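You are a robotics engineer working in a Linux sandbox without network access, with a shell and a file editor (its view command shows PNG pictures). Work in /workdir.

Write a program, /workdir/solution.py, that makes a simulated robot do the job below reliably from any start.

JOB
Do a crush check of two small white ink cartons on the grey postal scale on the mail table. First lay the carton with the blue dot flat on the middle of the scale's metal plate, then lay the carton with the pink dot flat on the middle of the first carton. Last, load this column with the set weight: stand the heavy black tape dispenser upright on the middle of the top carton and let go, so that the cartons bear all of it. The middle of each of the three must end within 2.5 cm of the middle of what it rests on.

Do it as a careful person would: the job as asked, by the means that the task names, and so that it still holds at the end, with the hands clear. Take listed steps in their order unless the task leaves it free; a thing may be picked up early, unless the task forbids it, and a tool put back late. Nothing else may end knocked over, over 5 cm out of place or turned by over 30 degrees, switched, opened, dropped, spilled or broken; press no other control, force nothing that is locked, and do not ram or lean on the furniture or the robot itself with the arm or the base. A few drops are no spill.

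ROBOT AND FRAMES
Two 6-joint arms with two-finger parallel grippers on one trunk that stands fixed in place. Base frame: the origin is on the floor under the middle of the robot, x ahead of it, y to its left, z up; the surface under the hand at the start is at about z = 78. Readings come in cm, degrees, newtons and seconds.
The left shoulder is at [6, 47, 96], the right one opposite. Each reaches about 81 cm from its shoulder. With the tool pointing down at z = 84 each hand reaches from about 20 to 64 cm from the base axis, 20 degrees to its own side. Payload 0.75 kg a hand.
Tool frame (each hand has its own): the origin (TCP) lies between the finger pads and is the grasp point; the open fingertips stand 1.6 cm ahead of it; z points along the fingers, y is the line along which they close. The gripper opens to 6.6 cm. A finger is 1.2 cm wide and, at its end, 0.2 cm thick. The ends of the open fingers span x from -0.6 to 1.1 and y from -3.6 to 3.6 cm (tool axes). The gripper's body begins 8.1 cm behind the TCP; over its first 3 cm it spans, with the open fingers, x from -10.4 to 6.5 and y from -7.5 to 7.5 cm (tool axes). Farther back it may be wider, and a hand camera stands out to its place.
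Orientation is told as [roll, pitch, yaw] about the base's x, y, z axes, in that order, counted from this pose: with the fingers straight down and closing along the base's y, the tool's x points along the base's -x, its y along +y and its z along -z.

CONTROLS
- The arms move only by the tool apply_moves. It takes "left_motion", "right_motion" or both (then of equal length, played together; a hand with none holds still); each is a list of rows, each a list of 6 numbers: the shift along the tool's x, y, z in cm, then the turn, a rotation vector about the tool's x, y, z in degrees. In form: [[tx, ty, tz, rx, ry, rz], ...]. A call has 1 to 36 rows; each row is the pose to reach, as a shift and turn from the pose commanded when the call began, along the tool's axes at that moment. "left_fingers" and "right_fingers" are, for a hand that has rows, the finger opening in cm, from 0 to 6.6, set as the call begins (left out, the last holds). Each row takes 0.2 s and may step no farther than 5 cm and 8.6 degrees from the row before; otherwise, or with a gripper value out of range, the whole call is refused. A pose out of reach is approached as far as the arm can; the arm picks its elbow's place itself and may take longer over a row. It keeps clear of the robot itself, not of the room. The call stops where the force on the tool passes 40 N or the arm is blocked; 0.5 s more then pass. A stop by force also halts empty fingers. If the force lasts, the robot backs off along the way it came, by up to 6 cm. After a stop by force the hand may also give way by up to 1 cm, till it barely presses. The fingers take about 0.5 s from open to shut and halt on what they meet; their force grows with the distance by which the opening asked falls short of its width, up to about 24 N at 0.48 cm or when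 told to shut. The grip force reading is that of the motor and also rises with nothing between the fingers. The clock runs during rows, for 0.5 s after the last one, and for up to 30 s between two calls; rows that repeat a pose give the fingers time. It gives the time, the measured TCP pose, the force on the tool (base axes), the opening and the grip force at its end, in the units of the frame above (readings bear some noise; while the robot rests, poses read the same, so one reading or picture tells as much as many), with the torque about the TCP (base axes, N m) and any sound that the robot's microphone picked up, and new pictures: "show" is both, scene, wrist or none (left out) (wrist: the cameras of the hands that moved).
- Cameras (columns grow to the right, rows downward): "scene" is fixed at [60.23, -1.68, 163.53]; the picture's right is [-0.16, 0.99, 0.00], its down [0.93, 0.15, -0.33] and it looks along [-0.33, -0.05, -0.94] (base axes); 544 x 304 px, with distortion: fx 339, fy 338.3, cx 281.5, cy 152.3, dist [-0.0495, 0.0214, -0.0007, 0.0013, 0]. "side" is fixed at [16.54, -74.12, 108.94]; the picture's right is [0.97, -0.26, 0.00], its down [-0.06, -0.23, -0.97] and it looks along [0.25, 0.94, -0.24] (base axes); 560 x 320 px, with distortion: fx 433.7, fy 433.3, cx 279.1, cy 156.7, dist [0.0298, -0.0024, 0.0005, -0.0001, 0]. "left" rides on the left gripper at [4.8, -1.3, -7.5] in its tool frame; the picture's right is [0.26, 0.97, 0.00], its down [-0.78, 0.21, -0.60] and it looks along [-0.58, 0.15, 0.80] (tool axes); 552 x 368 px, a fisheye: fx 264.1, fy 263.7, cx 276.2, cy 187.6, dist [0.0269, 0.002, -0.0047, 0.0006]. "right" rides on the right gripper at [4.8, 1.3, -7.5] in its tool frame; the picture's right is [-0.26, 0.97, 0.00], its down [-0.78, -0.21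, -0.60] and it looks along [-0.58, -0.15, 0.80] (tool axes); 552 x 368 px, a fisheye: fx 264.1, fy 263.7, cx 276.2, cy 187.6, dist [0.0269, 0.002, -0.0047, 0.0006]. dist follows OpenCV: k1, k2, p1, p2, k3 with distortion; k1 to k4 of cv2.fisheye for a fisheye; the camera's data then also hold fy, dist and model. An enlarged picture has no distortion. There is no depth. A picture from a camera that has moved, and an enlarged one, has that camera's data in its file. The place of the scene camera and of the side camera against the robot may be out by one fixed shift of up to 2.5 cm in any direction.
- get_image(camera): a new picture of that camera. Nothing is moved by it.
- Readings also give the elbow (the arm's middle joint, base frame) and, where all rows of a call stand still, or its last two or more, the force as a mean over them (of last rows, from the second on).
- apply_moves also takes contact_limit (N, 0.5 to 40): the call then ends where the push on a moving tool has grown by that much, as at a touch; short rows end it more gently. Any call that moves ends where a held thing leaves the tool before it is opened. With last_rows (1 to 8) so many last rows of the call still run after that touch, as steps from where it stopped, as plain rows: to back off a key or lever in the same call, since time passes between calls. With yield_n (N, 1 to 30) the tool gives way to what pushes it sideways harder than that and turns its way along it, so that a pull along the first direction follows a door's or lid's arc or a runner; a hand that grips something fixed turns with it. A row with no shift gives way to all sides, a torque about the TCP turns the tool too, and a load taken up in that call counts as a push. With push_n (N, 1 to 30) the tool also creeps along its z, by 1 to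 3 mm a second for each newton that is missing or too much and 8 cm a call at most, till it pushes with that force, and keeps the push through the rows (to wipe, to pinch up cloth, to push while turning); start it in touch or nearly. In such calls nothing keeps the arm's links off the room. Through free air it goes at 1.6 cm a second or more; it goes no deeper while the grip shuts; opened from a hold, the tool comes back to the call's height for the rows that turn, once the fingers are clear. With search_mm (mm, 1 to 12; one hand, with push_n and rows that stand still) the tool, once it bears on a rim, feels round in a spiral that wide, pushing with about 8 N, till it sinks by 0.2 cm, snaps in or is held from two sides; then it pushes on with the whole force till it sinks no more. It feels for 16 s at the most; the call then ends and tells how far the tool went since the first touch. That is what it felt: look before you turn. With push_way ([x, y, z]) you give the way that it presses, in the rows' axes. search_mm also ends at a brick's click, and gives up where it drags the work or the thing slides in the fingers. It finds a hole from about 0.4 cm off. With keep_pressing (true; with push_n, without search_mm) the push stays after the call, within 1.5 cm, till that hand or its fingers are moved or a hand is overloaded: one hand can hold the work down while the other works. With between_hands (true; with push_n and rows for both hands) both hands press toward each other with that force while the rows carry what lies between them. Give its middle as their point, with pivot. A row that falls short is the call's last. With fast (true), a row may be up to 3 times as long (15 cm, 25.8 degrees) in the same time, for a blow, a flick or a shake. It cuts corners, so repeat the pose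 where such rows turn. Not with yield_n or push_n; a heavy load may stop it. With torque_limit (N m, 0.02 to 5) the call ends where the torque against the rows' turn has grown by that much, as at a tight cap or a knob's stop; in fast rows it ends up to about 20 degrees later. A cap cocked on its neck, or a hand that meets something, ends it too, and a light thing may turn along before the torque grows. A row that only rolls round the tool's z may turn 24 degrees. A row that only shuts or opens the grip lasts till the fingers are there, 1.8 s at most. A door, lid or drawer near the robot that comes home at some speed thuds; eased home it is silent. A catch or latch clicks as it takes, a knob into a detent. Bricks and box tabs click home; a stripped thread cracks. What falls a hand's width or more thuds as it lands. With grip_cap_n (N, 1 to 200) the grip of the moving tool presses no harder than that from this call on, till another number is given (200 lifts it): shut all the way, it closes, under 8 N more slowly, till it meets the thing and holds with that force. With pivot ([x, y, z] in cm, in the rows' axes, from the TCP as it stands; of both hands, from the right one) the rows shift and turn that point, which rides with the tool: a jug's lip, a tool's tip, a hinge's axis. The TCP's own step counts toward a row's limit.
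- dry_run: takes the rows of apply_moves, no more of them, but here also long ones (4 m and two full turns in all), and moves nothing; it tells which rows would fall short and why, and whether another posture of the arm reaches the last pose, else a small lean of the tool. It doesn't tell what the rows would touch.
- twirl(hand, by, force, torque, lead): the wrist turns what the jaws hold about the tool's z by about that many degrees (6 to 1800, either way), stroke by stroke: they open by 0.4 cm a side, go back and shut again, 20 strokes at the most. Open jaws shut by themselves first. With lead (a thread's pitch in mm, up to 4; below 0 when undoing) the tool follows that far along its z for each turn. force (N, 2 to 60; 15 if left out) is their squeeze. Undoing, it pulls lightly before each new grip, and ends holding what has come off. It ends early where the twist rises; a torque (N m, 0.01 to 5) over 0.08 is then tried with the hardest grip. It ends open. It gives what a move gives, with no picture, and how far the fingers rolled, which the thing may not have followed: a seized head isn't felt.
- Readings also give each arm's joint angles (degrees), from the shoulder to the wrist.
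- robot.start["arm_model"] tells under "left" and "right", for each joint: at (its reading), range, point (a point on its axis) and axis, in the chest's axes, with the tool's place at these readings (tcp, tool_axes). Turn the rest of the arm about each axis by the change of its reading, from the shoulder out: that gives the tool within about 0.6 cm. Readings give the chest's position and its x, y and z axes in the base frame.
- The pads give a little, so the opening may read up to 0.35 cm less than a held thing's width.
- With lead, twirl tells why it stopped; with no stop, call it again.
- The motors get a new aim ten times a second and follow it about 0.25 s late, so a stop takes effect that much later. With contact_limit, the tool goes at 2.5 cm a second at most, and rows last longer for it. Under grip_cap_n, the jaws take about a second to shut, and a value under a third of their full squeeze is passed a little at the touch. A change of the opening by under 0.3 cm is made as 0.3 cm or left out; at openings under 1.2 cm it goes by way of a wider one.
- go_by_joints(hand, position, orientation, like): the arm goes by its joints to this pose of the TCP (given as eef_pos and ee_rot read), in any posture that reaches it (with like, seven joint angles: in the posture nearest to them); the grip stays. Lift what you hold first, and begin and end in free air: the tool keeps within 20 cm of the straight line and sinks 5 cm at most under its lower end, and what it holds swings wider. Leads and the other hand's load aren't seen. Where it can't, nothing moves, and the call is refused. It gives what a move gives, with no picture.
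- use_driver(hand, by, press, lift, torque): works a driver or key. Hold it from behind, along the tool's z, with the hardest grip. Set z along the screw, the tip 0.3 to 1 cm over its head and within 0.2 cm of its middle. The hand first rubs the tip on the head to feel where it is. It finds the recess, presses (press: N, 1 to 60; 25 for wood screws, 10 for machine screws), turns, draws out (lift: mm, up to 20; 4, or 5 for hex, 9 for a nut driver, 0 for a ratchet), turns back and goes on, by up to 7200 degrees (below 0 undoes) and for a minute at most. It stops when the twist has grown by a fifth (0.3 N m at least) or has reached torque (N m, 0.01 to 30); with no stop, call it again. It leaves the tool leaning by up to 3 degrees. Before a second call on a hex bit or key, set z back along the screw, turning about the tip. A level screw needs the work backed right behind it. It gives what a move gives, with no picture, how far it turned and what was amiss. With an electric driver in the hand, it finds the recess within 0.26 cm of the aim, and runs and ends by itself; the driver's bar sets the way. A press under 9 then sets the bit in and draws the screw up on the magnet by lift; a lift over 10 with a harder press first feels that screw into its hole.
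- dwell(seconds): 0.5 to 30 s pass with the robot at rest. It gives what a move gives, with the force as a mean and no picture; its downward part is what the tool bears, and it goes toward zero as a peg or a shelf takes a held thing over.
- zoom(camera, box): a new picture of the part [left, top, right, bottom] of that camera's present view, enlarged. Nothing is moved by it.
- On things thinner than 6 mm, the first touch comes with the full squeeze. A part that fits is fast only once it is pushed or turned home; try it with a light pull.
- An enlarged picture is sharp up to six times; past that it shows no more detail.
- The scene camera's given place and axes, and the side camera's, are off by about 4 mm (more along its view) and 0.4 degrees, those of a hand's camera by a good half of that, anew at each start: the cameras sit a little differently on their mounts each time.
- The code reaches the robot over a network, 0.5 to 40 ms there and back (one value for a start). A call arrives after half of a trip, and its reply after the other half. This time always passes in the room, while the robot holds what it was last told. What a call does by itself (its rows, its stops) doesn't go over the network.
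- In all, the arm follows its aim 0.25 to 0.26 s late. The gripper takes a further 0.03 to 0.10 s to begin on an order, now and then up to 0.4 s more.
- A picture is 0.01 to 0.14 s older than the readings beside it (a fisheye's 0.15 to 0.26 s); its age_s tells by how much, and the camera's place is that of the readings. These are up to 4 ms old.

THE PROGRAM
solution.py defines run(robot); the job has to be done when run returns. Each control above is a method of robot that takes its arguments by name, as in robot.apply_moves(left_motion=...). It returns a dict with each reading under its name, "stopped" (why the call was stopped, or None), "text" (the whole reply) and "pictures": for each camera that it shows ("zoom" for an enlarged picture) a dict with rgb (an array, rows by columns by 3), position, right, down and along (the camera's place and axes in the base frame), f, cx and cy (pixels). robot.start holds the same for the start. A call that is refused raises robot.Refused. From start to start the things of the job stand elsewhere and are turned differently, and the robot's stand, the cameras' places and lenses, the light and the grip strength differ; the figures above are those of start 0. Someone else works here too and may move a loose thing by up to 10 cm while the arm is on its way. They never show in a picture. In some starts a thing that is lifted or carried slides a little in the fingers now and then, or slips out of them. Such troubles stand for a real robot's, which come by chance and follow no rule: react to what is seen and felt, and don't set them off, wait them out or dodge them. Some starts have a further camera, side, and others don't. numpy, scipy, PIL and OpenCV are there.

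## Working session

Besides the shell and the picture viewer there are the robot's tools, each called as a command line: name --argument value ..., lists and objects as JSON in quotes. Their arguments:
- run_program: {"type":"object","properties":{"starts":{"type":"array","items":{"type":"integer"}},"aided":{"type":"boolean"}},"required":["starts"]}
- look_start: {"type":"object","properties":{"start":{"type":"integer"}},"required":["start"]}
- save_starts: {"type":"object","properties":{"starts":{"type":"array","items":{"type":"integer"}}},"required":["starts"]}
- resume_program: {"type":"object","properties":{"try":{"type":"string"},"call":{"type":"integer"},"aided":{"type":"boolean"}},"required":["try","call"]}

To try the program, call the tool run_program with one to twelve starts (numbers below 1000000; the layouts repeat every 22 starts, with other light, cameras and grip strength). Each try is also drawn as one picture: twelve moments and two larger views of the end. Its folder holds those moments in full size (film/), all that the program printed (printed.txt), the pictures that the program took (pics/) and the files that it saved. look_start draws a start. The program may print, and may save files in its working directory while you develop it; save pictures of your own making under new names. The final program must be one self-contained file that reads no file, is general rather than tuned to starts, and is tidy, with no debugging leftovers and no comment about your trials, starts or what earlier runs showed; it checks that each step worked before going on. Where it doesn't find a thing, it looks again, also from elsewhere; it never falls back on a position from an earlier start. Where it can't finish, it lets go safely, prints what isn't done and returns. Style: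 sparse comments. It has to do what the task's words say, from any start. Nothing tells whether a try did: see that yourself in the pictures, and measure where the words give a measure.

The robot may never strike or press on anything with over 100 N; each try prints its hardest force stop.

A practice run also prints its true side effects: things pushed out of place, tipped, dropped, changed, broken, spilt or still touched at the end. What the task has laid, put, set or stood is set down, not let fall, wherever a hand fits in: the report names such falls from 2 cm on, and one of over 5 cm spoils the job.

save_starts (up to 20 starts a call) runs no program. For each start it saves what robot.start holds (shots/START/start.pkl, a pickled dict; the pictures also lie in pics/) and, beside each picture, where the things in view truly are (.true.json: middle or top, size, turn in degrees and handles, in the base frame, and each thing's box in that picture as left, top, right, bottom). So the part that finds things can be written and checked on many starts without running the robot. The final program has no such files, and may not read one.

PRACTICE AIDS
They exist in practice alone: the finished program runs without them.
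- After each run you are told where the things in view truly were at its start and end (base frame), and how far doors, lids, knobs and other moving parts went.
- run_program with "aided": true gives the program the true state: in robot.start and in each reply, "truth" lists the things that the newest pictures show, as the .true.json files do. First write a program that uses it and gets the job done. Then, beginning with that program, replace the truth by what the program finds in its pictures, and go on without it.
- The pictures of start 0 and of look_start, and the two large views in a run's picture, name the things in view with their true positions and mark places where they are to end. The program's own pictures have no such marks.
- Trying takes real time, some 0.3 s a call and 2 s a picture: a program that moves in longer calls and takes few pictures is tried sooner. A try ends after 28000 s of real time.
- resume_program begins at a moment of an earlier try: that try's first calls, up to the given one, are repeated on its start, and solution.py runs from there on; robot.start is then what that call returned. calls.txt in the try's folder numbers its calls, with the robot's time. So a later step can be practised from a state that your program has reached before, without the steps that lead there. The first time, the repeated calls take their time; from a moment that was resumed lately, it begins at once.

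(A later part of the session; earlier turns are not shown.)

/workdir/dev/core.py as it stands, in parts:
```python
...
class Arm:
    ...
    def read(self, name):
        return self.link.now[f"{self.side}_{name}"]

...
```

run_program --starts '[300,301,302,303,304,305,306,307,308,309,310]'

```text
start 300: the program ran to its end; ended at 347 s after 189 calls; force stops 0; side effects: none; picture: runs/047_start300/film.png
truly, at the start (base frame, cm): cyan ink box middle [42.3, -4.8, 79.2], turned 90.0 degrees; postal scale pan top [51.0, 17.0, 82.4], turned -90.0 degrees; magenta ink box middle [58.9, 1.4, 79.2], turned 90.0 degrees; tape dispenser middle [43.3, -13.5, 81.6], turned -180.0 degrees; postal scale tare button middle [38.8, 22.2, 81.3], slid to -0.0 (shut 0.0, open 0.2); postal scale power button middle [38.8, 24.8, 81.3], slid to -0.0 (shut 0.0, open 0.2); postal scale unit switch middle [38.8, 10.0, 81.5], turned to -7.0 degrees (shut -7.0, open 7.0); scale pan middle [51.0, 17.0, 82.1], slid to 0.05 (shut -0.1, open 0.7); postal scale middle [48.0, 17.0, 79.5], turned -90.0 degrees; disc duplicator check button middle [64.7, -17.3, 95.5], slid to -0.0 (shut 0.0, open 0.2); disc duplicator copy button middle [64.7, -14.0, 95.5], slid to -0.0 (shut 0.0, open 0.2); blunt pencil middle [52.0, -30.2, 78.4], turned -93.0 degrees; blunt pencil middle [55.0, -30.2, 78.4], turned -84.0 degrees; disc duplicator power switch middle [69.0, -17.0, 98.5], turned to -7.0 degrees (shut -7.0, open 7.0); duplicator master tray middle [70.7, -11.0, 87.3], slid to 0.0 (shut 0.0, open 14.5); mail table far left drawer middle [48.3, -2.3, 65.6], slid to 0.0 (shut 0.0, open 35.2)
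truly, at the end (base frame, cm): cyan ink box middle [51.8, 17.1, 83.4], turned 57.0 degrees; postal scale pan top [51.0, 17.0, 82.2], turned -90.0 degrees; magenta ink box middle [51.8, 16.9, 85.8], turned 56.0 degrees; tape dispenser middle [51.8, 17.1, 90.6], turned 145.0 degrees; coaster with transfer middle [40.0, -56.0, 78.2], turned -85.0 degrees; postal scale power button middle [38.8, 24.8, 81.3], slid to -0.0 (shut 0.0, open 0.2); postal scale tare button middle [38.8, 22.2, 81.3], slid to -0.0 (shut 0.0, open 0.2); coaster with transfer middle [40.0, -67.0, 78.2], turned -80.0 degrees; coaster heat press power switch middle [55.5, -49.0, 80.1], turned to -7.0 degrees (shut -7.0, open 7.0); blunt pencil middle [52.0, -30.2, 78.4], turned -93.0 degrees; blunt pencil middle [55.0, -30.2, 78.4], turned -84.0 degrees; postal scale middle [48.0, 17.0, 79.5], turned -90.0 degrees; postal scale unit switch middle [38.8, 10.0, 81.5], turned to -7.0 degrees (shut -7.0, open 7.0); scale pan middle [51.0, 17.0, 81.9], slid to 0.23 (shut -0.1, open 0.7)
truly, parts that move: postal scale tare button slides from 0 (shut) to 2 (open) mm: -0 at the start, -0 to -0 on the way, -0 at the end; postal scale power button slides from 0 (shut) to 2 (open) mm: -0 at the start, -0 to -0 on the way, -0 at the end; postal scale unit switch turns from -7 (shut) to 7 (open) degrees: -7 at the start, -7 to -7 on the way, -7 at the end; scale pan slides from -1 (shut) to 7 (open) mm: 0.5 at the start, 0.5 to 3.7 on the way, 2.3 at the end; disc duplicator check button slides from 0 (shut) to 2 (open) mm: -0 at the start, -0 to -0 on the way, -0 at the end; disc duplicator copy button slides from 0 (shut) to 2 (open) mm: -0 at the start, -0 to -0 on the way, -0 at the end; disc duplicator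 power switch turns from -7 (shut) to 7 (open) degrees: -7 at the start, -7 to -7 on the way, -7 at the end; duplicator master tray slides from 0 (shut) to 145 (open) mm: 0 at the start, 0 to 0 on the way, 0 at the end
relay: blue carton, right hand
stack: blue carton, left hand
pull: pink carton, right hand
relay: pink carton, right hand
stack: pink carton, left hand
relay: tape dispenser, right hand
stack: tape dispenser, left hand
done

start 301: the program ran to its end; ended at 308 s after 169 calls; force stops 0; side effects: none; picture: runs/047_start301/film.png
truly, at the start (base frame, cm): cyan ink box middle [33.9, -16.1, 79.2], turned 90.0 degrees; postal scale pan top [51.0, 12.0, 82.4], turned -90.0 degrees; magenta ink box middle [50.5, -9.3, 79.2], turned 90.0 degrees; tape dispenser middle [41.6, -23.8, 81.6], turned -180.0 degrees; postal scale unit switch middle [38.8, 5.0, 81.5], turned to -7.0 degrees (shut -7.0, open 7.0); disc duplicator check button middle [64.7, -22.3, 95.5], slid to -0.0 (shut 0.0, open 0.2); postal scale tare button middle [38.8, 17.2, 81.3], slid to -0.0 (shut 0.0, open 0.2); blunt pencil middle [52.0, -35.2, 78.4], turned -93.0 degrees; postal scale power button middle [38.8, 19.8, 81.3], slid to -0.0 (shut 0.0, open 0.2); blunt pencil middle [55.0, -35.2, 78.4], turned -84.0 degrees; disc duplicator power switch middle [69.0, -22.0, 98.5], turned to -7.0 degrees (shut -7.0, open 7.0); postal scale middle [48.0, 12.0, 79.5], turned -90.0 degrees; scale pan middle [51.0, 12.0, 82.1], slid to 0.05 (shut -0.1, open 0.7); coaster with transfer middle [40.0, -61.0, 78.2], turned -85.0 degrees; duplicator master tray middle [70.7, -16.0, 87.3], slid to 0.0 (shut 0.0, open 14.5); disc duplicator middle [75.5, -16.0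, 88.0], turned -90.0 degrees
truly, at the end (base frame, cm): cyan ink box middle [50.9, 11.3, 83.4], turned 54.0 degrees; postal scale pan top [51.0, 12.0, 82.2], turned -90.0 degrees; magenta ink box middle [50.8, 11.2, 85.8], turned 54.0 degrees; tape dispenser middle [50.5, 10.9, 90.6], turned 143.0 degrees; coaster with transfer middle [40.0, -61.0, 78.2], turned -85.0 degrees; postal scale power button middle [38.8, 19.8, 81.3], slid to -0.0 (shut 0.0, open 0.2); postal scale tare button middle [38.8, 17.2, 81.3], slid to -0.0 (shut 0.0, open 0.2); blunt pencil middle [52.0, -35.2, 78.4], turned -93.0 degrees; coaster heat press power switch middle [55.5, -54.0, 80.1], turned to -7.0 degrees (shut -7.0, open 7.0); coaster with transfer middle [40.0, -72.0, 78.2], turned -80.0 degrees; blunt pencil middle [55.0, -35.2, 78.4], turned -84.0 degrees
truly, parts that move: postal scale unit switch turns from -7 (shut) to 7 (open) degrees: -7 at the start, -7 to -7 on the way, -7 at the end; disc duplicator check button slides from 0 (shut) to 2 (open) mm: -0 at the start, -0 to -0 on the way, -0 at the end; postal scale tare button slides from 0 (shut) to 2 (open) mm: -0 at the start, -0 to -0 on the way, -0 at the end; postal scale power button slides from 0 (shut) to 2 (open) mm: -0 at the start, -0 to -0 on the way, -0 at the end; disc duplicator power switch turns from -7 (shut) to 7 (open) degrees: -7 at the start, -7 to -7 on the way, -7 at the end; scale pan slides from -1 (shut) to 7 (open) mm: 0.5 at the start, 0.5 to 3.2 on the way, 2.3 at the end; duplicator master tray slides from 0 (shut) to 145 (open) mm: 0 at the start, 0 to 0 on the way, 0 at the end; heat press arm turns from -1 (shut) to 55 (open) degrees: 54.9 at the start, 54.9 to 54.9 on the way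, 54.9 at the end
relay: blue carton, right hand
stack: blue carton, left hand
relay: pink carton, right hand
stack: pink carton, left hand
relay: tape dispenser, right hand
stack: tape dispenser, left hand
done

start 302: the program ran to its end; ended at 406 s after 207 calls; force stops 0; side effects: none; picture: runs/047_start302/film.png
truly, at the start (base frame, cm): cyan ink box middle [34.9, -13.5, 79.2], turned 90.0 degrees; postal scale pan top [51.0, 12.0, 82.4], turned -90.0 degrees; magenta ink box middle [56.9, -19.3, 79.2], turned 90.0 degrees; tape dispenser middle [41.1, -33.2, 81.6], turned -180.0 degrees; postal scale unit switch middle [38.8, 5.0, 81.5], turned to -7.0 degrees (shut -7.0, open 7.0); postal scale tare button middle [38.8, 17.2, 81.3], slid to -0.0 (shut 0.0, open 0.2); postal scale middle [48.0, 12.0, 79.5], turned -90.0 degrees; scale pan middle [51.0, 12.0, 82.1], slid to 0.05 (shut -0.1, open 0.7); postal scale power button middle [38.8, 19.8, 81.3], slid to -0.0 (shut 0.0, open 0.2); disc duplicator check button middle [64.7, -22.3, 95.5], slid to -0.0 (shut 0.0, open 0.2); mail table far left drawer middle [48.3, -7.3, 65.6], slid to 0.0 (shut 0.0, open 35.2); disc duplicator copy button middle [64.7, -19.0, 95.5], slid to -0.0 (shut 0.0, open 0.2); blunt pencil middle [52.0, -35.2, 78.4], turned -93.0 degrees; disc duplicator power switch middle [69.0, -22.0, 98.5], turned to -7.0 degrees (shut -7.0, open 7.0); blunt pencil middle [55.0, -35.2, 78.4], turned -84.0 degrees; label printer print button middle [71.6, 13.0, 86.8], slid to -0.0 (shut 0.0, open 0.2)
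truly, at the end (base frame, cm): cyan ink box middle [51.7, 11.7, 83.4], turned 53.0 degrees; postal scale pan top [51.0, 12.0, 82.2], turned -90.0 degrees; magenta ink box middle [51.6, 11.7, 85.8], turned 53.0 degrees; tape dispenser middle [51.8, 12.0, 90.6], turned 141.0 degrees; coaster with transfer middle [40.0, -61.0, 78.2], turned -85.0 degrees; postal scale power button middle [38.8, 19.8, 81.3], slid to -0.0 (shut 0.0, open 0.2); postal scale tare button middle [38.8, 17.2, 81.3], slid to -0.0 (shut 0.0, open 0.2); blunt pencil middle [52.0, -35.2, 78.4], turned -93.0 degrees; coaster heat press power switch middle [55.5, -54.0, 80.1], turned to -7.0 degrees (shut -7.0, open 7.0); coaster with transfer middle [40.0, -72.0, 78.2], turned -80.0 degrees; blunt pencil middle [55.0, -35.2, 78.4], turned -84.0 degrees
truly, parts that move: postal scale unit switch turns from -7 (shut) to 7 (open) degrees: -7 at the start, -7 to -7 on the way, -7 at the end; postal scale tare button slides from 0 (shut) to 2 (open) mm: -0 at the start, -0 to -0 on the way, -0 at the end; scale pan slides from -1 (shut) to 7 (open) mm: 0.5 at the start, 0.5 to 2.4 on the way, 2.3 at the end; postal scale power button slides from 0 (shut) to 2 (open) mm: -0 at the start, -0 to -0 on the way, -0 at the end; disc duplicator check button slides from 0 (shut) to 2 (open) mm: -0 at the start, -0 to -0 on the way, -0 at the end; mail table far left drawer slides from 0 (shut) to 352 (open) mm: 0 at the start, 0 to 0 on the way, 0 at the end; disc duplicator copy button slides from 0 (shut) to 2 (open) mm: -0 at the start, -0 to -0 on the way, -0 at the end; disc duplicator power switch turns from -7 (shut) to 7 (open) degrees: -7 at the start, -7 to -7 on the way, -7 at the end
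relay: blue carton, right hand
stack: blue carton, left hand
relay: pink carton, right hand
stack: pink carton, left hand
relay: tape dispenser, right hand
stack: tape dispenser, left hand
the left arm stopped in row 10 (left hand): the held thing left the tool; the commanded pose is now the measured one
stack: tape dispenser, left hand
the left arm stopped in row 10 (left hand): the held thing left the tool; the commanded pose is now the measured one
stack: tape dispenser, left hand
done

start 303: the program ran to its end; ended at 308 s after 163 calls; force stops 0; side effects: none; picture: runs/047_start303/film.png
truly, at the start (base frame, cm): cyan ink box middle [43.8, -8.9, 79.2], turned 90.0 degrees; postal scale pan top [51.0, 12.0, 82.4], turned -90.0 degrees; magenta ink box middle [58.3, -17.4, 79.2], turned 90.0 degrees; tape dispenser middle [36.9, -30.4, 81.6], turned -180.0 degrees; postal scale unit switch middle [38.8, 5.0, 81.5], turned to -7.0 degrees (shut -7.0, open 7.0); postal scale tare button middle [38.8, 17.2, 81.3], slid to -0.0 (shut 0.0, open 0.2); postal scale power button middle [38.8, 19.8, 81.3], slid to -0.0 (shut 0.0, open 0.2); scale pan middle [51.0, 12.0, 82.1], slid to 0.05 (shut -0.1, open 0.7); postal scale middle [48.0, 12.0, 79.5], turned -90.0 degrees; blunt pencil middle [52.0, -35.2, 78.4], turned -93.0 degrees; blunt pencil middle [55.0, -35.2, 78.4], turned -84.0 degrees; disc duplicator check button middle [64.7, -22.3, 95.5], slid to -0.0 (shut 0.0, open 0.2); disc duplicator copy button middle [64.7, -19.0, 95.5], slid to -0.0 (shut 0.0, open 0.2); disc duplicator power switch middle [69.0, -22.0, 98.5], turned to -7.0 degrees (shut -7.0, open 7.0); coaster heat press power switch middle [55.5, -54.0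, 80.1], turned to -7.0 degrees (shut -7.0, open 7.0); coaster with transfer middle [40.0, -61.0, 78.2], turned -85.0 degrees
truly, at the end (base frame, cm): cyan ink box middle [50.7, 11.2, 83.4], turned 55.0 degrees; postal scale pan top [51.0, 12.0, 82.2], turned -90.0 degrees; magenta ink box middle [50.7, 11.1, 85.8], turned 54.0 degrees; tape dispenser middle [50.3, 10.9, 90.6], turned 143.0 degrees; coaster with transfer middle [40.0, -61.0, 78.2], turned -85.0 degrees; postal scale power button middle [38.8, 19.8, 81.3], slid to -0.0 (shut 0.0, open 0.2); blunt pencil middle [52.0, -35.2, 78.4], turned -93.0 degrees; postal scale tare button middle [38.8, 17.2, 81.3], slid to -0.0 (shut 0.0, open 0.2); coaster heat press power switch middle [55.5, -54.0, 80.1], turned to -7.0 degrees (shut -7.0, open 7.0); coaster with transfer middle [40.0, -72.0, 78.2], turned -80.0 degrees; blunt pencil middle [55.0, -35.2, 78.4], turned -84.0 degrees
truly, parts that move: postal scale unit switch turns from -7 (shut) to 7 (open) degrees: -7 at the start, -7 to -7 on the way, -7 at the end; postal scale tare button slides from 0 (shut) to 2 (open) mm: -0 at the start, -0 to -0 on the way, -0 at the end; postal scale power button slides from 0 (shut) to 2 (open) mm: -0 at the start, -0 to -0 on the way, -0 at the end; scale pan slides from -1 (shut) to 7 (open) mm: 0.5 at the start, 0.5 to 3.3 on the way, 2.3 at the end; disc duplicator check button slides from 0 (shut) to 2 (open) mm: -0 at the start, -0 to -0 on the way, -0 at the end; disc duplicator copy button slides from 0 (shut) to 2 (open) mm: -0 at the start, -0 to -0 on the way, -0 at the end; disc duplicator power switch turns from -7 (shut) to 7 (open) degrees: -7 at the start, -7 to -7 on the way, -7 at the end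; coaster heat press power switch turns from -7 (shut) to 7 (open) degrees: -7 at the start, -7 to -7 on the way, -7 at the end
relay: blue carton, right hand
stack: blue carton, left hand
relay: pink carton, right hand
stack: pink carton, left hand
relay: tape dispenser, right hand
stack: tape dispenser, left hand
done

start 304: the program ran to its end; ended at 268 s after 146 calls; force stops 0; side effects: none; picture: runs/047_start304/film.png
truly, at the start (base frame, cm): cyan ink box middle [36.7, -2.7, 79.2], turned 90.0 degrees; postal scale pan top [51.0, 17.0, 82.4], turned -90.0 degrees; magenta ink box middle [57.3, -14.7, 79.2], turned 90.0 degrees; tape dispenser middle [35.8, -18.4, 81.6], turned -180.0 degrees; postal scale unit switch middle [38.8, 10.0, 81.5], turned to -7.0 degrees (shut -7.0, open 7.0); postal scale tare button middle [38.8, 22.2, 81.3], slid to -0.0 (shut 0.0, open 0.2); postal scale power button middle [38.8, 24.8, 81.3], slid to -0.0 (shut 0.0, open 0.2); scale pan middle [51.0, 17.0, 82.1], slid to 0.05 (shut -0.1, open 0.7); postal scale middle [48.0, 17.0, 79.5], turned -90.0 degrees; blunt pencil middle [52.0, -30.2, 78.4], turned -93.0 degrees; disc duplicator check button middle [64.7, -17.3, 95.5], slid to -0.0 (shut 0.0, open 0.2); blunt pencil middle [55.0, -30.2, 78.4], turned -84.0 degrees; disc duplicator copy button middle [64.7, -14.0, 95.5], slid to -0.0 (shut 0.0, open 0.2); disc duplicator power switch middle [69.0, -17.0, 98.5], turned to -7.0 degrees (shut -7.0, open 7.0); coaster heat press power switch middle [55.5, -49.0, 80.1], turned to -7.0 degrees (shut -7.0, open 7.0); coaster with transfer middle [40.0, -56.0, 78.2], turned -85.0 degrees
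truly, at the end (base frame, cm): cyan ink box middle [51.3, 16.9, 83.4], turned 59.0 degrees; postal scale pan top [51.0, 17.0, 82.2], turned -90.0 degrees; magenta ink box middle [51.4, 16.7, 85.8], turned 59.0 degrees; tape dispenser middle [51.1, 16.4, 90.6], turned 149.0 degrees; coaster with transfer middle [40.0, -56.0, 78.2], turned -85.0 degrees; postal scale power button middle [38.8, 24.8, 81.3], slid to -0.0 (shut 0.0, open 0.2); postal scale tare button middle [38.8, 22.2, 81.3], slid to -0.0 (shut 0.0, open 0.2); coaster with transfer middle [40.0, -67.0, 78.2], turned -80.0 degrees; coaster heat press power switch middle [55.5, -49.0, 80.1], turned to -7.0 degrees (shut -7.0, open 7.0); blunt pencil middle [52.0, -30.2, 78.4], turned -93.0 degrees; blunt pencil middle [55.0, -30.2, 78.4], turned -84.0 degrees; postal scale middle [48.0, 17.0, 79.5], turned -90.0 degrees; postal scale unit switch middle [38.8, 10.0, 81.5], turned to -7.0 degrees (shut -7.0, open 7.0); scale pan middle [51.0, 17.0, 81.9], slid to 0.22 (shut -0.1, open 0.7)
truly, parts that move: postal scale unit switch turns from -7 (shut) to 7 (open) degrees: -7 at the start, -7 to -7 on the way, -7 at the end; postal scale tare button slides from 0 (shut) to 2 (open) mm: -0 at the start, -0 to -0 on the way, -0 at the end; postal scale power button slides from 0 (shut) to 2 (open) mm: -0 at the start, -0 to -0 on the way, -0 at the end; scale pan slides from -1 (shut) to 7 (open) mm: 0.5 at the start, 0.5 to 3.4 on the way, 2.2 at the end; disc duplicator check button slides from 0 (shut) to 2 (open) mm: -0 at the start, -0 to -0 on the way, -0 at the end; disc duplicator copy button slides from 0 (shut) to 2 (open) mm: -0 at the start, -0 to -0 on the way, -0 at the end; disc duplicator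 power switch turns from -7 (shut) to 7 (open) degrees: -7 at the start, -7 to -7 on the way, -7 at the end; coaster heat press power switch turns from -7 (shut) to 7 (open) degrees: -7 at the start, -7 to -7 on the way, -7 at the end
stack: blue carton, left hand
relay: pink carton, right hand
stack: pink carton, left hand
relay: tape dispenser, right hand
stack: tape dispenser, left hand
done

start 305: the program ran to its end; ended at 313 s after 174 calls; force stops 0; side effects: none; picture: runs/047_start305/film.png
truly, at the start (base frame, cm): cyan ink box middle [32.8, -13.1, 79.2], turned 90.0 degrees; postal scale pan top [51.0, 12.0, 82.4], turned -90.0 degrees; magenta ink box middle [55.5, -6.2, 79.2], turned 90.0 degrees; tape dispenser middle [39.5, -32.5, 81.6], turned -180.0 degrees; postal scale unit switch middle [38.8, 5.0, 81.5], turned to -7.0 degrees (shut -7.0, open 7.0); blunt pencil middle [52.0, -35.2, 78.4], turned -93.0 degrees; postal scale tare button middle [38.8, 17.2, 81.3], slid to -0.0 (shut 0.0, open 0.2); blunt pencil middle [55.0, -35.2, 78.4], turned -84.0 degrees; postal scale power button middle [38.8, 19.8, 81.3], slid to -0.0 (shut 0.0, open 0.2); scale pan middle [51.0, 12.0, 82.1], slid to 0.05 (shut -0.1, open 0.7); postal scale middle [48.0, 12.0, 79.5], turned -90.0 degrees; disc duplicator copy button middle [64.7, -19.0, 95.5], slid to -0.0 (shut 0.0, open 0.2); disc duplicator power switch middle [69.0, -22.0, 98.5], turned to -7.0 degrees (shut -7.0, open 7.0); coaster heat press power switch middle [55.5, -54.0, 80.1], turned to -7.0 degrees (shut -7.0, open 7.0); coaster with transfer middle [40.0, -61.0, 78.2], turned -85.0 degrees; duplicator master tray middle [70.7, -16.0, 87.3], slid to 0.0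 (shut 0.0, open 14.5)
truly, at the end (base frame, cm): cyan ink box middle [51.1, 11.4, 83.4], turned 53.0 degrees; postal scale pan top [51.0, 12.0, 82.2], turned -90.0 degrees; magenta ink box middle [51.1, 11.4, 85.8], turned 53.0 degrees; tape dispenser middle [51.1, 11.4, 90.6], turned 142.0 degrees; coaster with transfer middle [40.0, -61.0, 78.2], turned -85.0 degrees; postal scale power button middle [38.8, 19.8, 81.3], slid to -0.0 (shut 0.0, open 0.2); blunt pencil middle [52.0, -35.2, 78.4], turned -93.0 degrees; postal scale tare button middle [38.8, 17.2, 81.3], slid to -0.0 (shut 0.0, open 0.2); coaster heat press power switch middle [55.5, -54.0, 80.1], turned to -7.0 degrees (shut -7.0, open 7.0); coaster with transfer middle [40.0, -72.0, 78.2], turned -80.0 degrees; blunt pencil middle [55.0, -35.2, 78.4], turned -84.0 degrees
truly, parts that move: postal scale unit switch turns from -7 (shut) to 7 (open) degrees: -7 at the start, -7 to -7 on the way, -7 at the end; postal scale tare button slides from 0 (shut) to 2 (open) mm: -0 at the start, -0 to -0 on the way, -0 at the end; postal scale power button slides from 0 (shut) to 2 (open) mm: -0 at the start, -0 to -0 on the way, -0 at the end; scale pan slides from -1 (shut) to 7 (open) mm: 0.5 at the start, 0.5 to 3.2 on the way, 2.3 at the end; disc duplicator copy button slides from 0 (shut) to 2 (open) mm: -0 at the start, -0 to -0 on the way, -0 at the end; disc duplicator power switch turns from -7 (shut) to 7 (open) degrees: -7 at the start, -7 to -7 on the way, -7 at the end; coaster heat press power switch turns from -7 (shut) to 7 (open) degrees: -7 at the start, -7 to -7 on the way, -7 at the end; duplicator master tray slides from 0 (shut) to 145 (open) mm: 0 at the start, 0 to 0 on the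 way, 0 at the end
relay: blue carton, right hand
stack: blue carton, left hand
relay: pink carton, right hand
stack: pink carton, left hand
relay: tape dispenser, right hand
stack: tape dispenser, left hand
done

start 306: the program ran to its end; ended at 251 s after 136 calls; force stops 0; side effects: none; picture: runs/047_start306/film.png
truly, at the start (base frame, cm): cyan ink box middle [32.9, -7.8, 79.2], turned 90.0 degrees; postal scale pan top [51.0, 12.0, 82.4], turned -90.0 degrees; magenta ink box middle [47.8, -4.5, 79.2], turned 90.0 degrees; tape dispenser middle [37.9, -20.6, 81.6], turned -180.0 degrees; postal scale unit switch middle [38.8, 5.0, 81.5], turned to -7.0 degrees (shut -7.0, open 7.0); postal scale tare button middle [38.8, 17.2, 81.3], slid to -0.0 (shut 0.0, open 0.2); postal scale power button middle [38.8, 19.8, 81.3], slid to -0.0 (shut 0.0, open 0.2); scale pan middle [51.0, 12.0, 82.1], slid to 0.05 (shut -0.1, open 0.7); postal scale middle [48.0, 12.0, 79.5], turned -90.0 degrees; disc duplicator copy button middle [64.7, -19.0, 95.5], slid to -0.0 (shut 0.0, open 0.2); disc duplicator check button middle [64.7, -22.3, 95.5], slid to -0.0 (shut 0.0, open 0.2); disc duplicator power switch middle [69.0, -22.0, 98.5], turned to -7.0 degrees (shut -7.0, open 7.0); blunt pencil middle [52.0, -35.2, 78.4], turned -93.0 degrees; blunt pencil middle [55.0, -35.2, 78.4], turned -84.0 degrees; duplicator master tray middle [70.7, -16.0, 87.3], slid to 0.0 (shut 0.0, open 14.5)
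truly, at the end (base frame, cm): cyan ink box middle [51.2, 11.4, 83.4], turned 49.0 degrees; postal scale pan top [51.0, 12.0, 82.2], turned -90.0 degrees; magenta ink box middle [51.2, 11.6, 85.8], turned 47.0 degrees; tape dispenser middle [51.4, 11.9, 90.6], turned 139.0 degrees; coaster with transfer middle [40.0, -61.0, 78.2], turned -85.0 degrees; postal scale power button middle [38.8, 19.8, 81.3], slid to -0.0 (shut 0.0, open 0.2); postal scale tare button middle [38.8, 17.2, 81.3], slid to -0.0 (shut 0.0, open 0.2); blunt pencil middle [52.0, -35.2, 78.4], turned -93.0 degrees; coaster heat press power switch middle [55.5, -54.0, 80.1], turned to -7.0 degrees (shut -7.0, open 7.0); coaster with transfer middle [40.0, -72.0, 78.2], turned -80.0 degrees; blunt pencil middle [55.0, -35.2, 78.4], turned -84.0 degrees
truly, parts that move: postal scale unit switch turns from -7 (shut) to 7 (open) degrees: -7 at the start, -7 to -7 on the way, -7 at the end; postal scale tare button slides from 0 (shut) to 2 (open) mm: -0 at the start, -0 to -0 on the way, -0 at the end; postal scale power button slides from 0 (shut) to 2 (open) mm: -0 at the start, -0 to -0 on the way, -0 at the end; scale pan slides from -1 (shut) to 7 (open) mm: 0.5 at the start, 0.5 to 2.7 on the way, 2.3 at the end; disc duplicator copy button slides from 0 (shut) to 2 (open) mm: -0 at the start, -0 to -0 on the way, -0 at the end; disc duplicator check button slides from 0 (shut) to 2 (open) mm: -0 at the start, -0 to -0 on the way, -0 at the end; disc duplicator power switch turns from -7 (shut) to 7 (open) degrees: -7 at the start, -7 to -7 on the way, -7 at the end; duplicator master tray slides from 0 (shut) to 145 (open) mm: 0 at the start, 0 to 0 on the way, 0 at the end
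stack: blue carton, left hand
pull: pink carton, right hand
stack: pink carton, left hand
relay: tape dispenser, right hand
stack: tape dispenser, left hand
done

start 307: the program ran to its end; ended at 250 s after 139 calls; force stops 0; side effects: none; picture: runs/047_start307/film.png
truly, at the start (base frame, cm): cyan ink box middle [32.3, -2.7, 79.2], turned 90.0 degrees; postal scale pan top [51.0, 17.0, 82.4], turned -90.0 degrees; magenta ink box middle [55.2, 2.7, 79.2], turned 90.0 degrees; tape dispenser middle [43.9, -10.3, 81.6], turned -180.0 degrees; postal scale tare button middle [38.8, 22.2, 81.3], slid to -0.0 (shut 0.0, open 0.2); postal scale unit switch middle [38.8, 10.0, 81.5], turned to -7.0 degrees (shut -7.0, open 7.0); postal scale power button middle [38.8, 24.8, 81.3], slid to -0.0 (shut 0.0, open 0.2); scale pan middle [51.0, 17.0, 82.1], slid to 0.05 (shut -0.1, open 0.7); postal scale middle [48.0, 17.0, 79.5], turned -90.0 degrees; disc duplicator copy button middle [64.7, -14.0, 95.5], slid to -0.0 (shut 0.0, open 0.2); disc duplicator check button middle [64.7, -17.3, 95.5], slid to -0.0 (shut 0.0, open 0.2); blunt pencil middle [52.0, -30.2, 78.4], turned -93.0 degrees; disc duplicator power switch middle [69.0, -17.0, 98.5], turned to -7.0 degrees (shut -7.0, open 7.0); blunt pencil middle [55.0, -30.2, 78.4], turned -84.0 degrees; label printer print button middle [71.6, 18.0, 86.8], slid to -0.0 (shut 0.0, open 0.2)
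truly, at the end (base frame, cm): cyan ink box middle [51.6, 17.0, 83.4], turned 53.0 degrees; postal scale pan top [51.0, 17.0, 82.2], turned -90.0 degrees; magenta ink box middle [51.6, 17.1, 85.8], turned 54.0 degrees; tape dispenser middle [51.8, 17.5, 90.6], turned 144.0 degrees; coaster with transfer middle [40.0, -56.0, 78.2], turned -85.0 degrees; postal scale power button middle [38.8, 24.8, 81.3], slid to -0.0 (shut 0.0, open 0.2); postal scale tare button middle [38.8, 22.2, 81.3], slid to -0.0 (shut 0.0, open 0.2); coaster with transfer middle [40.0, -67.0, 78.2], turned -80.0 degrees; coaster heat press power switch middle [55.5, -49.0, 80.1], turned to -7.0 degrees (shut -7.0, open 7.0); blunt pencil middle [52.0, -30.2, 78.4], turned -93.0 degrees; blunt pencil middle [55.0, -30.2, 78.4], turned -84.0 degrees; postal scale middle [48.0, 17.0, 79.5], turned -90.0 degrees; postal scale unit switch middle [38.8, 10.0, 81.5], turned to -7.0 degrees (shut -7.0, open 7.0); scale pan middle [51.0, 17.0, 81.9], slid to 0.23 (shut -0.1, open 0.7)
truly, parts that move: postal scale tare button slides from 0 (shut) to 2 (open) mm: -0 at the start, -0 to -0 on the way, -0 at the end; postal scale unit switch turns from -7 (shut) to 7 (open) degrees: -7 at the start, -7 to -7 on the way, -7 at the end; postal scale power button slides from 0 (shut) to 2 (open) mm: -0 at the start, -0 to -0 on the way, -0 at the end; scale pan slides from -1 (shut) to 7 (open) mm: 0.5 at the start, 0.5 to 3.4 on the way, 2.3 at the end; disc duplicator copy button slides from 0 (shut) to 2 (open) mm: -0 at the start, -0 to -0 on the way, -0 at the end; disc duplicator check button slides from 0 (shut) to 2 (open) mm: -0 at the start, -0 to -0 on the way, -0 at the end; disc duplicator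 power switch turns from -7 (shut) to 7 (open) degrees: -7 at the start, -7 to -7 on the way, -7 at the end; label printer print button slides from 0 (shut) to 2 (open) mm: -0 at the start, -0 to -0 on the way, -0 at the end
stack: blue carton, left hand
pull: pink carton, left hand
the pink carton has shifted
pull: pink carton, left hand
stack: pink carton, left hand
relay: tape dispenser, right hand
stack: tape dispenser, left hand
done

start 308: the program ran to its end; ended at 307 s after 149 calls; force stops 0; side effects: none; picture: runs/047_start308/film.png
truly, at the start (base frame, cm): cyan ink box middle [38.6, -12.2, 79.2], turned 90.0 degrees; postal scale pan top [51.0, 12.0, 82.4], turned -90.0 degrees; magenta ink box middle [36.0, -4.0, 79.2], turned 90.0 degrees; tape dispenser middle [39.5, -29.1, 81.6], turned -180.0 degrees; postal scale unit switch middle [38.8, 5.0, 81.5], turned to -7.0 degrees (shut -7.0, open 7.0); postal scale tare button middle [38.8, 17.2, 81.3], slid to -0.0 (shut 0.0, open 0.2); postal scale power button middle [38.8, 19.8, 81.3], slid to -0.0 (shut 0.0, open 0.2); scale pan middle [51.0, 12.0, 82.1], slid to 0.05 (shut -0.1, open 0.7); postal scale middle [48.0, 12.0, 79.5], turned -90.0 degrees; disc duplicator check button middle [64.7, -22.3, 95.5], slid to -0.0 (shut 0.0, open 0.2); disc duplicator copy button middle [64.7, -19.0, 95.5], slid to -0.0 (shut 0.0, open 0.2); blunt pencil middle [52.0, -35.2, 78.4], turned -93.0 degrees; disc duplicator power switch middle [69.0, -22.0, 98.5], turned to -7.0 degrees (shut -7.0, open 7.0); blunt pencil middle [55.0, -35.2, 78.4], turned -84.0 degrees; duplicator master tray middle [70.7, -16.0, 87.3], slid to 0.0 (shut 0.0, open 14.5); label printer print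 button middle [71.6, 13.0, 86.8], slid to -0.0 (shut 0.0, open 0.2)
truly, at the end (base frame, cm): cyan ink box middle [51.2, 12.0, 83.4], turned -128.0 degrees; postal scale pan top [51.0, 12.0, 82.2], turned -90.0 degrees; magenta ink box middle [51.2, 12.1, 85.8], turned 52.0 degrees; tape dispenser middle [51.4, 12.3, 90.6], turned 142.0 degrees; coaster with transfer middle [40.0, -61.0, 78.2], turned -85.0 degrees; postal scale power button middle [38.8, 19.8, 81.3], slid to -0.0 (shut 0.0, open 0.2); postal scale tare button middle [38.8, 17.2, 81.3], slid to -0.0 (shut 0.0, open 0.2); blunt pencil middle [52.0, -35.2, 78.4], turned -93.0 degrees; coaster heat press power switch middle [55.5, -54.0, 80.1], turned to -7.0 degrees (shut -7.0, open 7.0); coaster with transfer middle [40.0, -72.0, 78.2], turned -80.0 degrees; blunt pencil middle [55.0, -35.2, 78.4], turned -84.0 degrees
truly, parts that move: postal scale unit switch turns from -7 (shut) to 7 (open) degrees: -7 at the start, -7 to -7 on the way, -7 at the end; postal scale tare button slides from 0 (shut) to 2 (open) mm: -0 at the start, -0 to -0 on the way, -0 at the end; postal scale power button slides from 0 (shut) to 2 (open) mm: -0 at the start, -0 to -0 on the way, -0 at the end; scale pan slides from -1 (shut) to 7 (open) mm: 0.5 at the start, 0.5 to 2.8 on the way, 2.3 at the end; disc duplicator check button slides from 0 (shut) to 2 (open) mm: -0 at the start, -0 to -0 on the way, -0 at the end; disc duplicator copy button slides from 0 (shut) to 2 (open) mm: -0 at the start, -0 to -0 on the way, -0 at the end; disc duplicator power switch turns from -7 (shut) to 7 (open) degrees: -7 at the start, -7 to -7 on the way, -7 at the end; duplicator master tray slides from 0 (shut) to 145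 (open) mm: 0 at the start, 0 to 0 on the way, 0 at the end
relay: blue carton, right hand
stack: blue carton, left hand
stack: pink carton, left hand
relay: tape dispenser, right hand
stack: tape dispenser, left hand
done

start 309: the program ran to its end; ended at 297 s after 150 calls; force stops 0; side effects: none; picture: runs/047_start309/film.png
truly, at the start (base frame, cm): cyan ink box middle [39.9, -10.4, 79.2], turned 90.0 degrees; postal scale pan top [51.0, 17.0, 82.4], turned -90.0 degrees; magenta ink box middle [47.9, 0.1, 79.2], turned 90.0 degrees; tape dispenser middle [37.1, -21.3, 81.6], turned -180.0 degrees; postal scale unit switch middle [38.8, 10.0, 81.5], turned to -7.0 degrees (shut -7.0, open 7.0); postal scale tare button middle [38.8, 22.2, 81.3], slid to -0.0 (shut 0.0, open 0.2); postal scale power button middle [38.8, 24.8, 81.3], slid to -0.0 (shut 0.0, open 0.2); postal scale middle [48.0, 17.0, 79.5], turned -90.0 degrees; scale pan middle [51.0, 17.0, 82.1], slid to 0.05 (shut -0.1, open 0.7); disc duplicator check button middle [64.7, -17.3, 95.5], slid to -0.0 (shut 0.0, open 0.2); disc duplicator copy button middle [64.7, -14.0, 95.5], slid to -0.0 (shut 0.0, open 0.2); blunt pencil middle [52.0, -30.2, 78.4], turned -93.0 degrees; blunt pencil middle [55.0, -30.2, 78.4], turned -84.0 degrees; disc duplicator power switch middle [69.0, -17.0, 98.5], turned to -7.0 degrees (shut -7.0, open 7.0); duplicator master tray middle [70.7, -11.0, 87.3], slid to 0.0 (shut 0.0, open 14.5); mail table far left drawer middle [48.3, -2.3, 65.6], slid to 0.0 (shut 0.0, open 35.2)
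truly, at the end (base frame, cm): cyan ink box middle [50.9, 16.6, 83.4], turned 57.0 degrees; postal scale pan top [51.0, 17.0, 82.2], turned -90.0 degrees; magenta ink box middle [50.7, 16.6, 85.8], turned 56.0 degrees; tape dispenser middle [50.8, 16.3, 90.6], turned 147.0 degrees; coaster with transfer middle [40.0, -56.0, 78.2], turned -85.0 degrees; postal scale power button middle [38.8, 24.8, 81.3], slid to -0.0 (shut 0.0, open 0.2); postal scale tare button middle [38.8, 22.2, 81.3], slid to -0.0 (shut 0.0, open 0.2); coaster with transfer middle [40.0, -67.0, 78.2], turned -80.0 degrees; coaster heat press power switch middle [55.5, -49.0, 80.1], turned to -7.0 degrees (shut -7.0, open 7.0); blunt pencil middle [52.0, -30.2, 78.4], turned -93.0 degrees; blunt pencil middle [55.0, -30.2, 78.4], turned -84.0 degrees; postal scale middle [48.0, 17.0, 79.5], turned -90.0 degrees; postal scale unit switch middle [38.8, 10.0, 81.5], turned to -7.0 degrees (shut -7.0, open 7.0); scale pan middle [51.0, 17.0, 81.9], slid to 0.23 (shut -0.1, open 0.7)
truly, parts that move: postal scale unit switch turns from -7 (shut) to 7 (open) degrees: -7 at the start, -7 to -7 on the way, -7 at the end; postal scale tare button slides from 0 (shut) to 2 (open) mm: -0 at the start, -0 to -0 on the way, -0 at the end; postal scale power button slides from 0 (shut) to 2 (open) mm: -0 at the start, -0 to -0 on the way, -0 at the end; scale pan slides from -1 (shut) to 7 (open) mm: 0.5 at the start, 0.5 to 2.3 on the way, 2.3 at the end; disc duplicator check button slides from 0 (shut) to 2 (open) mm: -0 at the start, -0 to -0 on the way, -0 at the end; disc duplicator copy button slides from 0 (shut) to 2 (open) mm: -0 at the start, -0 to -0 on the way, -0 at the end; disc duplicator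 power switch turns from -7 (shut) to 7 (open) degrees: -7 at the start, -7 to -7 on the way, -7 at the end; duplicator master tray slides from 0 (shut) to 145 (open) mm: 0 at the start, 0 to 0 on the way, 0 at the end
relay: blue carton, right hand
the blue carton has shifted
relay: blue carton, right hand
stack: blue carton, left hand
stack: pink carton, left hand
relay: tape dispenser, right hand
stack: tape dispenser, left hand
done

start 310: the program ran to its end; ended at 372 s after 193 calls; force stops 0; side effects: none; picture: runs/047_start310/film.png
truly, at the start (base frame, cm): cyan ink box middle [33.7, -7.9, 79.2], turned 90.0 degrees; postal scale pan top [51.0, 17.0, 82.4], turned -90.0 degrees; magenta ink box middle [56.2, 2.2, 79.2], turned 90.0 degrees; tape dispenser middle [39.2, -20.2, 81.6], turned -180.0 degrees; postal scale unit switch middle [38.8, 10.0, 81.5], turned to -7.0 degrees (shut -7.0, open 7.0); postal scale tare button middle [38.8, 22.2, 81.3], slid to -0.0 (shut 0.0, open 0.2); postal scale power button middle [38.8, 24.8, 81.3], slid to -0.0 (shut 0.0, open 0.2); scale pan middle [51.0, 17.0, 82.1], slid to 0.05 (shut -0.1, open 0.7); postal scale middle [48.0, 17.0, 79.5], turned -90.0 degrees; disc duplicator copy button middle [64.7, -14.0, 95.5], slid to -0.0 (shut 0.0, open 0.2); disc duplicator check button middle [64.7, -17.3, 95.5], slid to -0.0 (shut 0.0, open 0.2); blunt pencil middle [52.0, -30.2, 78.4], turned -93.0 degrees; blunt pencil middle [55.0, -30.2, 78.4], turned -84.0 degrees; disc duplicator power switch middle [69.0, -17.0, 98.5], turned to -7.0 degrees (shut -7.0, open 7.0); duplicator master tray middle [70.7, -11.0, 87.3], slid to 0.0 (shut 0.0, open 14.5); mail table far left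 drawer middle [48.3, -2.3, 65.6], slid to 0.0 (shut 0.0, open 35.2)
truly, at the end (base frame, cm): cyan ink box middle [51.4, 16.4, 83.4], turned 59.0 degrees; postal scale pan top [51.0, 17.0, 82.2], turned -90.0 degrees; magenta ink box middle [51.3, 16.4, 85.8], turned 59.0 degrees; tape dispenser middle [51.1, 16.1, 90.6], turned 147.0 degrees; coaster with transfer middle [40.0, -56.0, 78.2], turned -85.0 degrees; postal scale power button middle [38.8, 24.8, 81.3], slid to -0.0 (shut 0.0, open 0.2); postal scale tare button middle [38.8, 22.2, 81.3], slid to -0.0 (shut 0.0, open 0.2); coaster with transfer middle [40.0, -67.0, 78.2], turned -80.0 degrees; coaster heat press power switch middle [55.5, -49.0, 80.1], turned to -7.0 degrees (shut -7.0, open 7.0); blunt pencil middle [52.0, -30.2, 78.4], turned -93.0 degrees; blunt pencil middle [55.0, -30.2, 78.4], turned -84.0 degrees; postal scale middle [48.0, 17.0, 79.5], turned -90.0 degrees; postal scale unit switch middle [38.8, 10.0, 81.5], turned to -7.0 degrees (shut -7.0, open 7.0); scale pan middle [51.0, 17.0, 81.9], slid to 0.22 (shut -0.1, open 0.7)
truly, parts that move: postal scale unit switch turns from -7 (shut) to 7 (open) degrees: -7 at the start, -7 to -7 on the way, -7 at the end; postal scale tare button slides from 0 (shut) to 2 (open) mm: -0 at the start, -0 to -0 on the way, -0 at the end; postal scale power button slides from 0 (shut) to 2 (open) mm: -0 at the start, -0 to -0 on the way, -0 at the end; scale pan slides from -1 (shut) to 7 (open) mm: 0.5 at the start, 0.5 to 3.3 on the way, 2.2 at the end; disc duplicator copy button slides from 0 (shut) to 2 (open) mm: -0 at the start, -0 to -0 on the way, -0 at the end; disc duplicator check button slides from 0 (shut) to 2 (open) mm: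 -0 at the start, -0 to -0 on the way, -0 at the end; disc duplicator power switch turns from -7 (shut) to 7 (open) degrees: -7 at the start, -7 to -7 on the way, -7 at the end; duplicator master tray slides from 0 (shut) to 145 (open) mm: 0 at the start, 0 to 0 on the way, 0 at the end
relay: blue carton, right hand
stack: blue carton, left hand
pull: pink carton, right hand
relay: pink carton, right hand
stack: pink carton, left hand
the fingers are held up at the pink carton
stack: pink carton, left hand
relay: tape dispenser, right hand
stack: tape dispenser, left hand
done
```

```bash
cd /workdir && cmp solution.py dev/core.py && echo same && python3 -c "import ast;ast.parse(open('solution.py').read());print('parses')" && wc -l solution.py && grep -nE "open\(|pickle|truth|np\.load|imread|imwrite" solution.py | head
```

```text
same
parses
1909 solution.py
```

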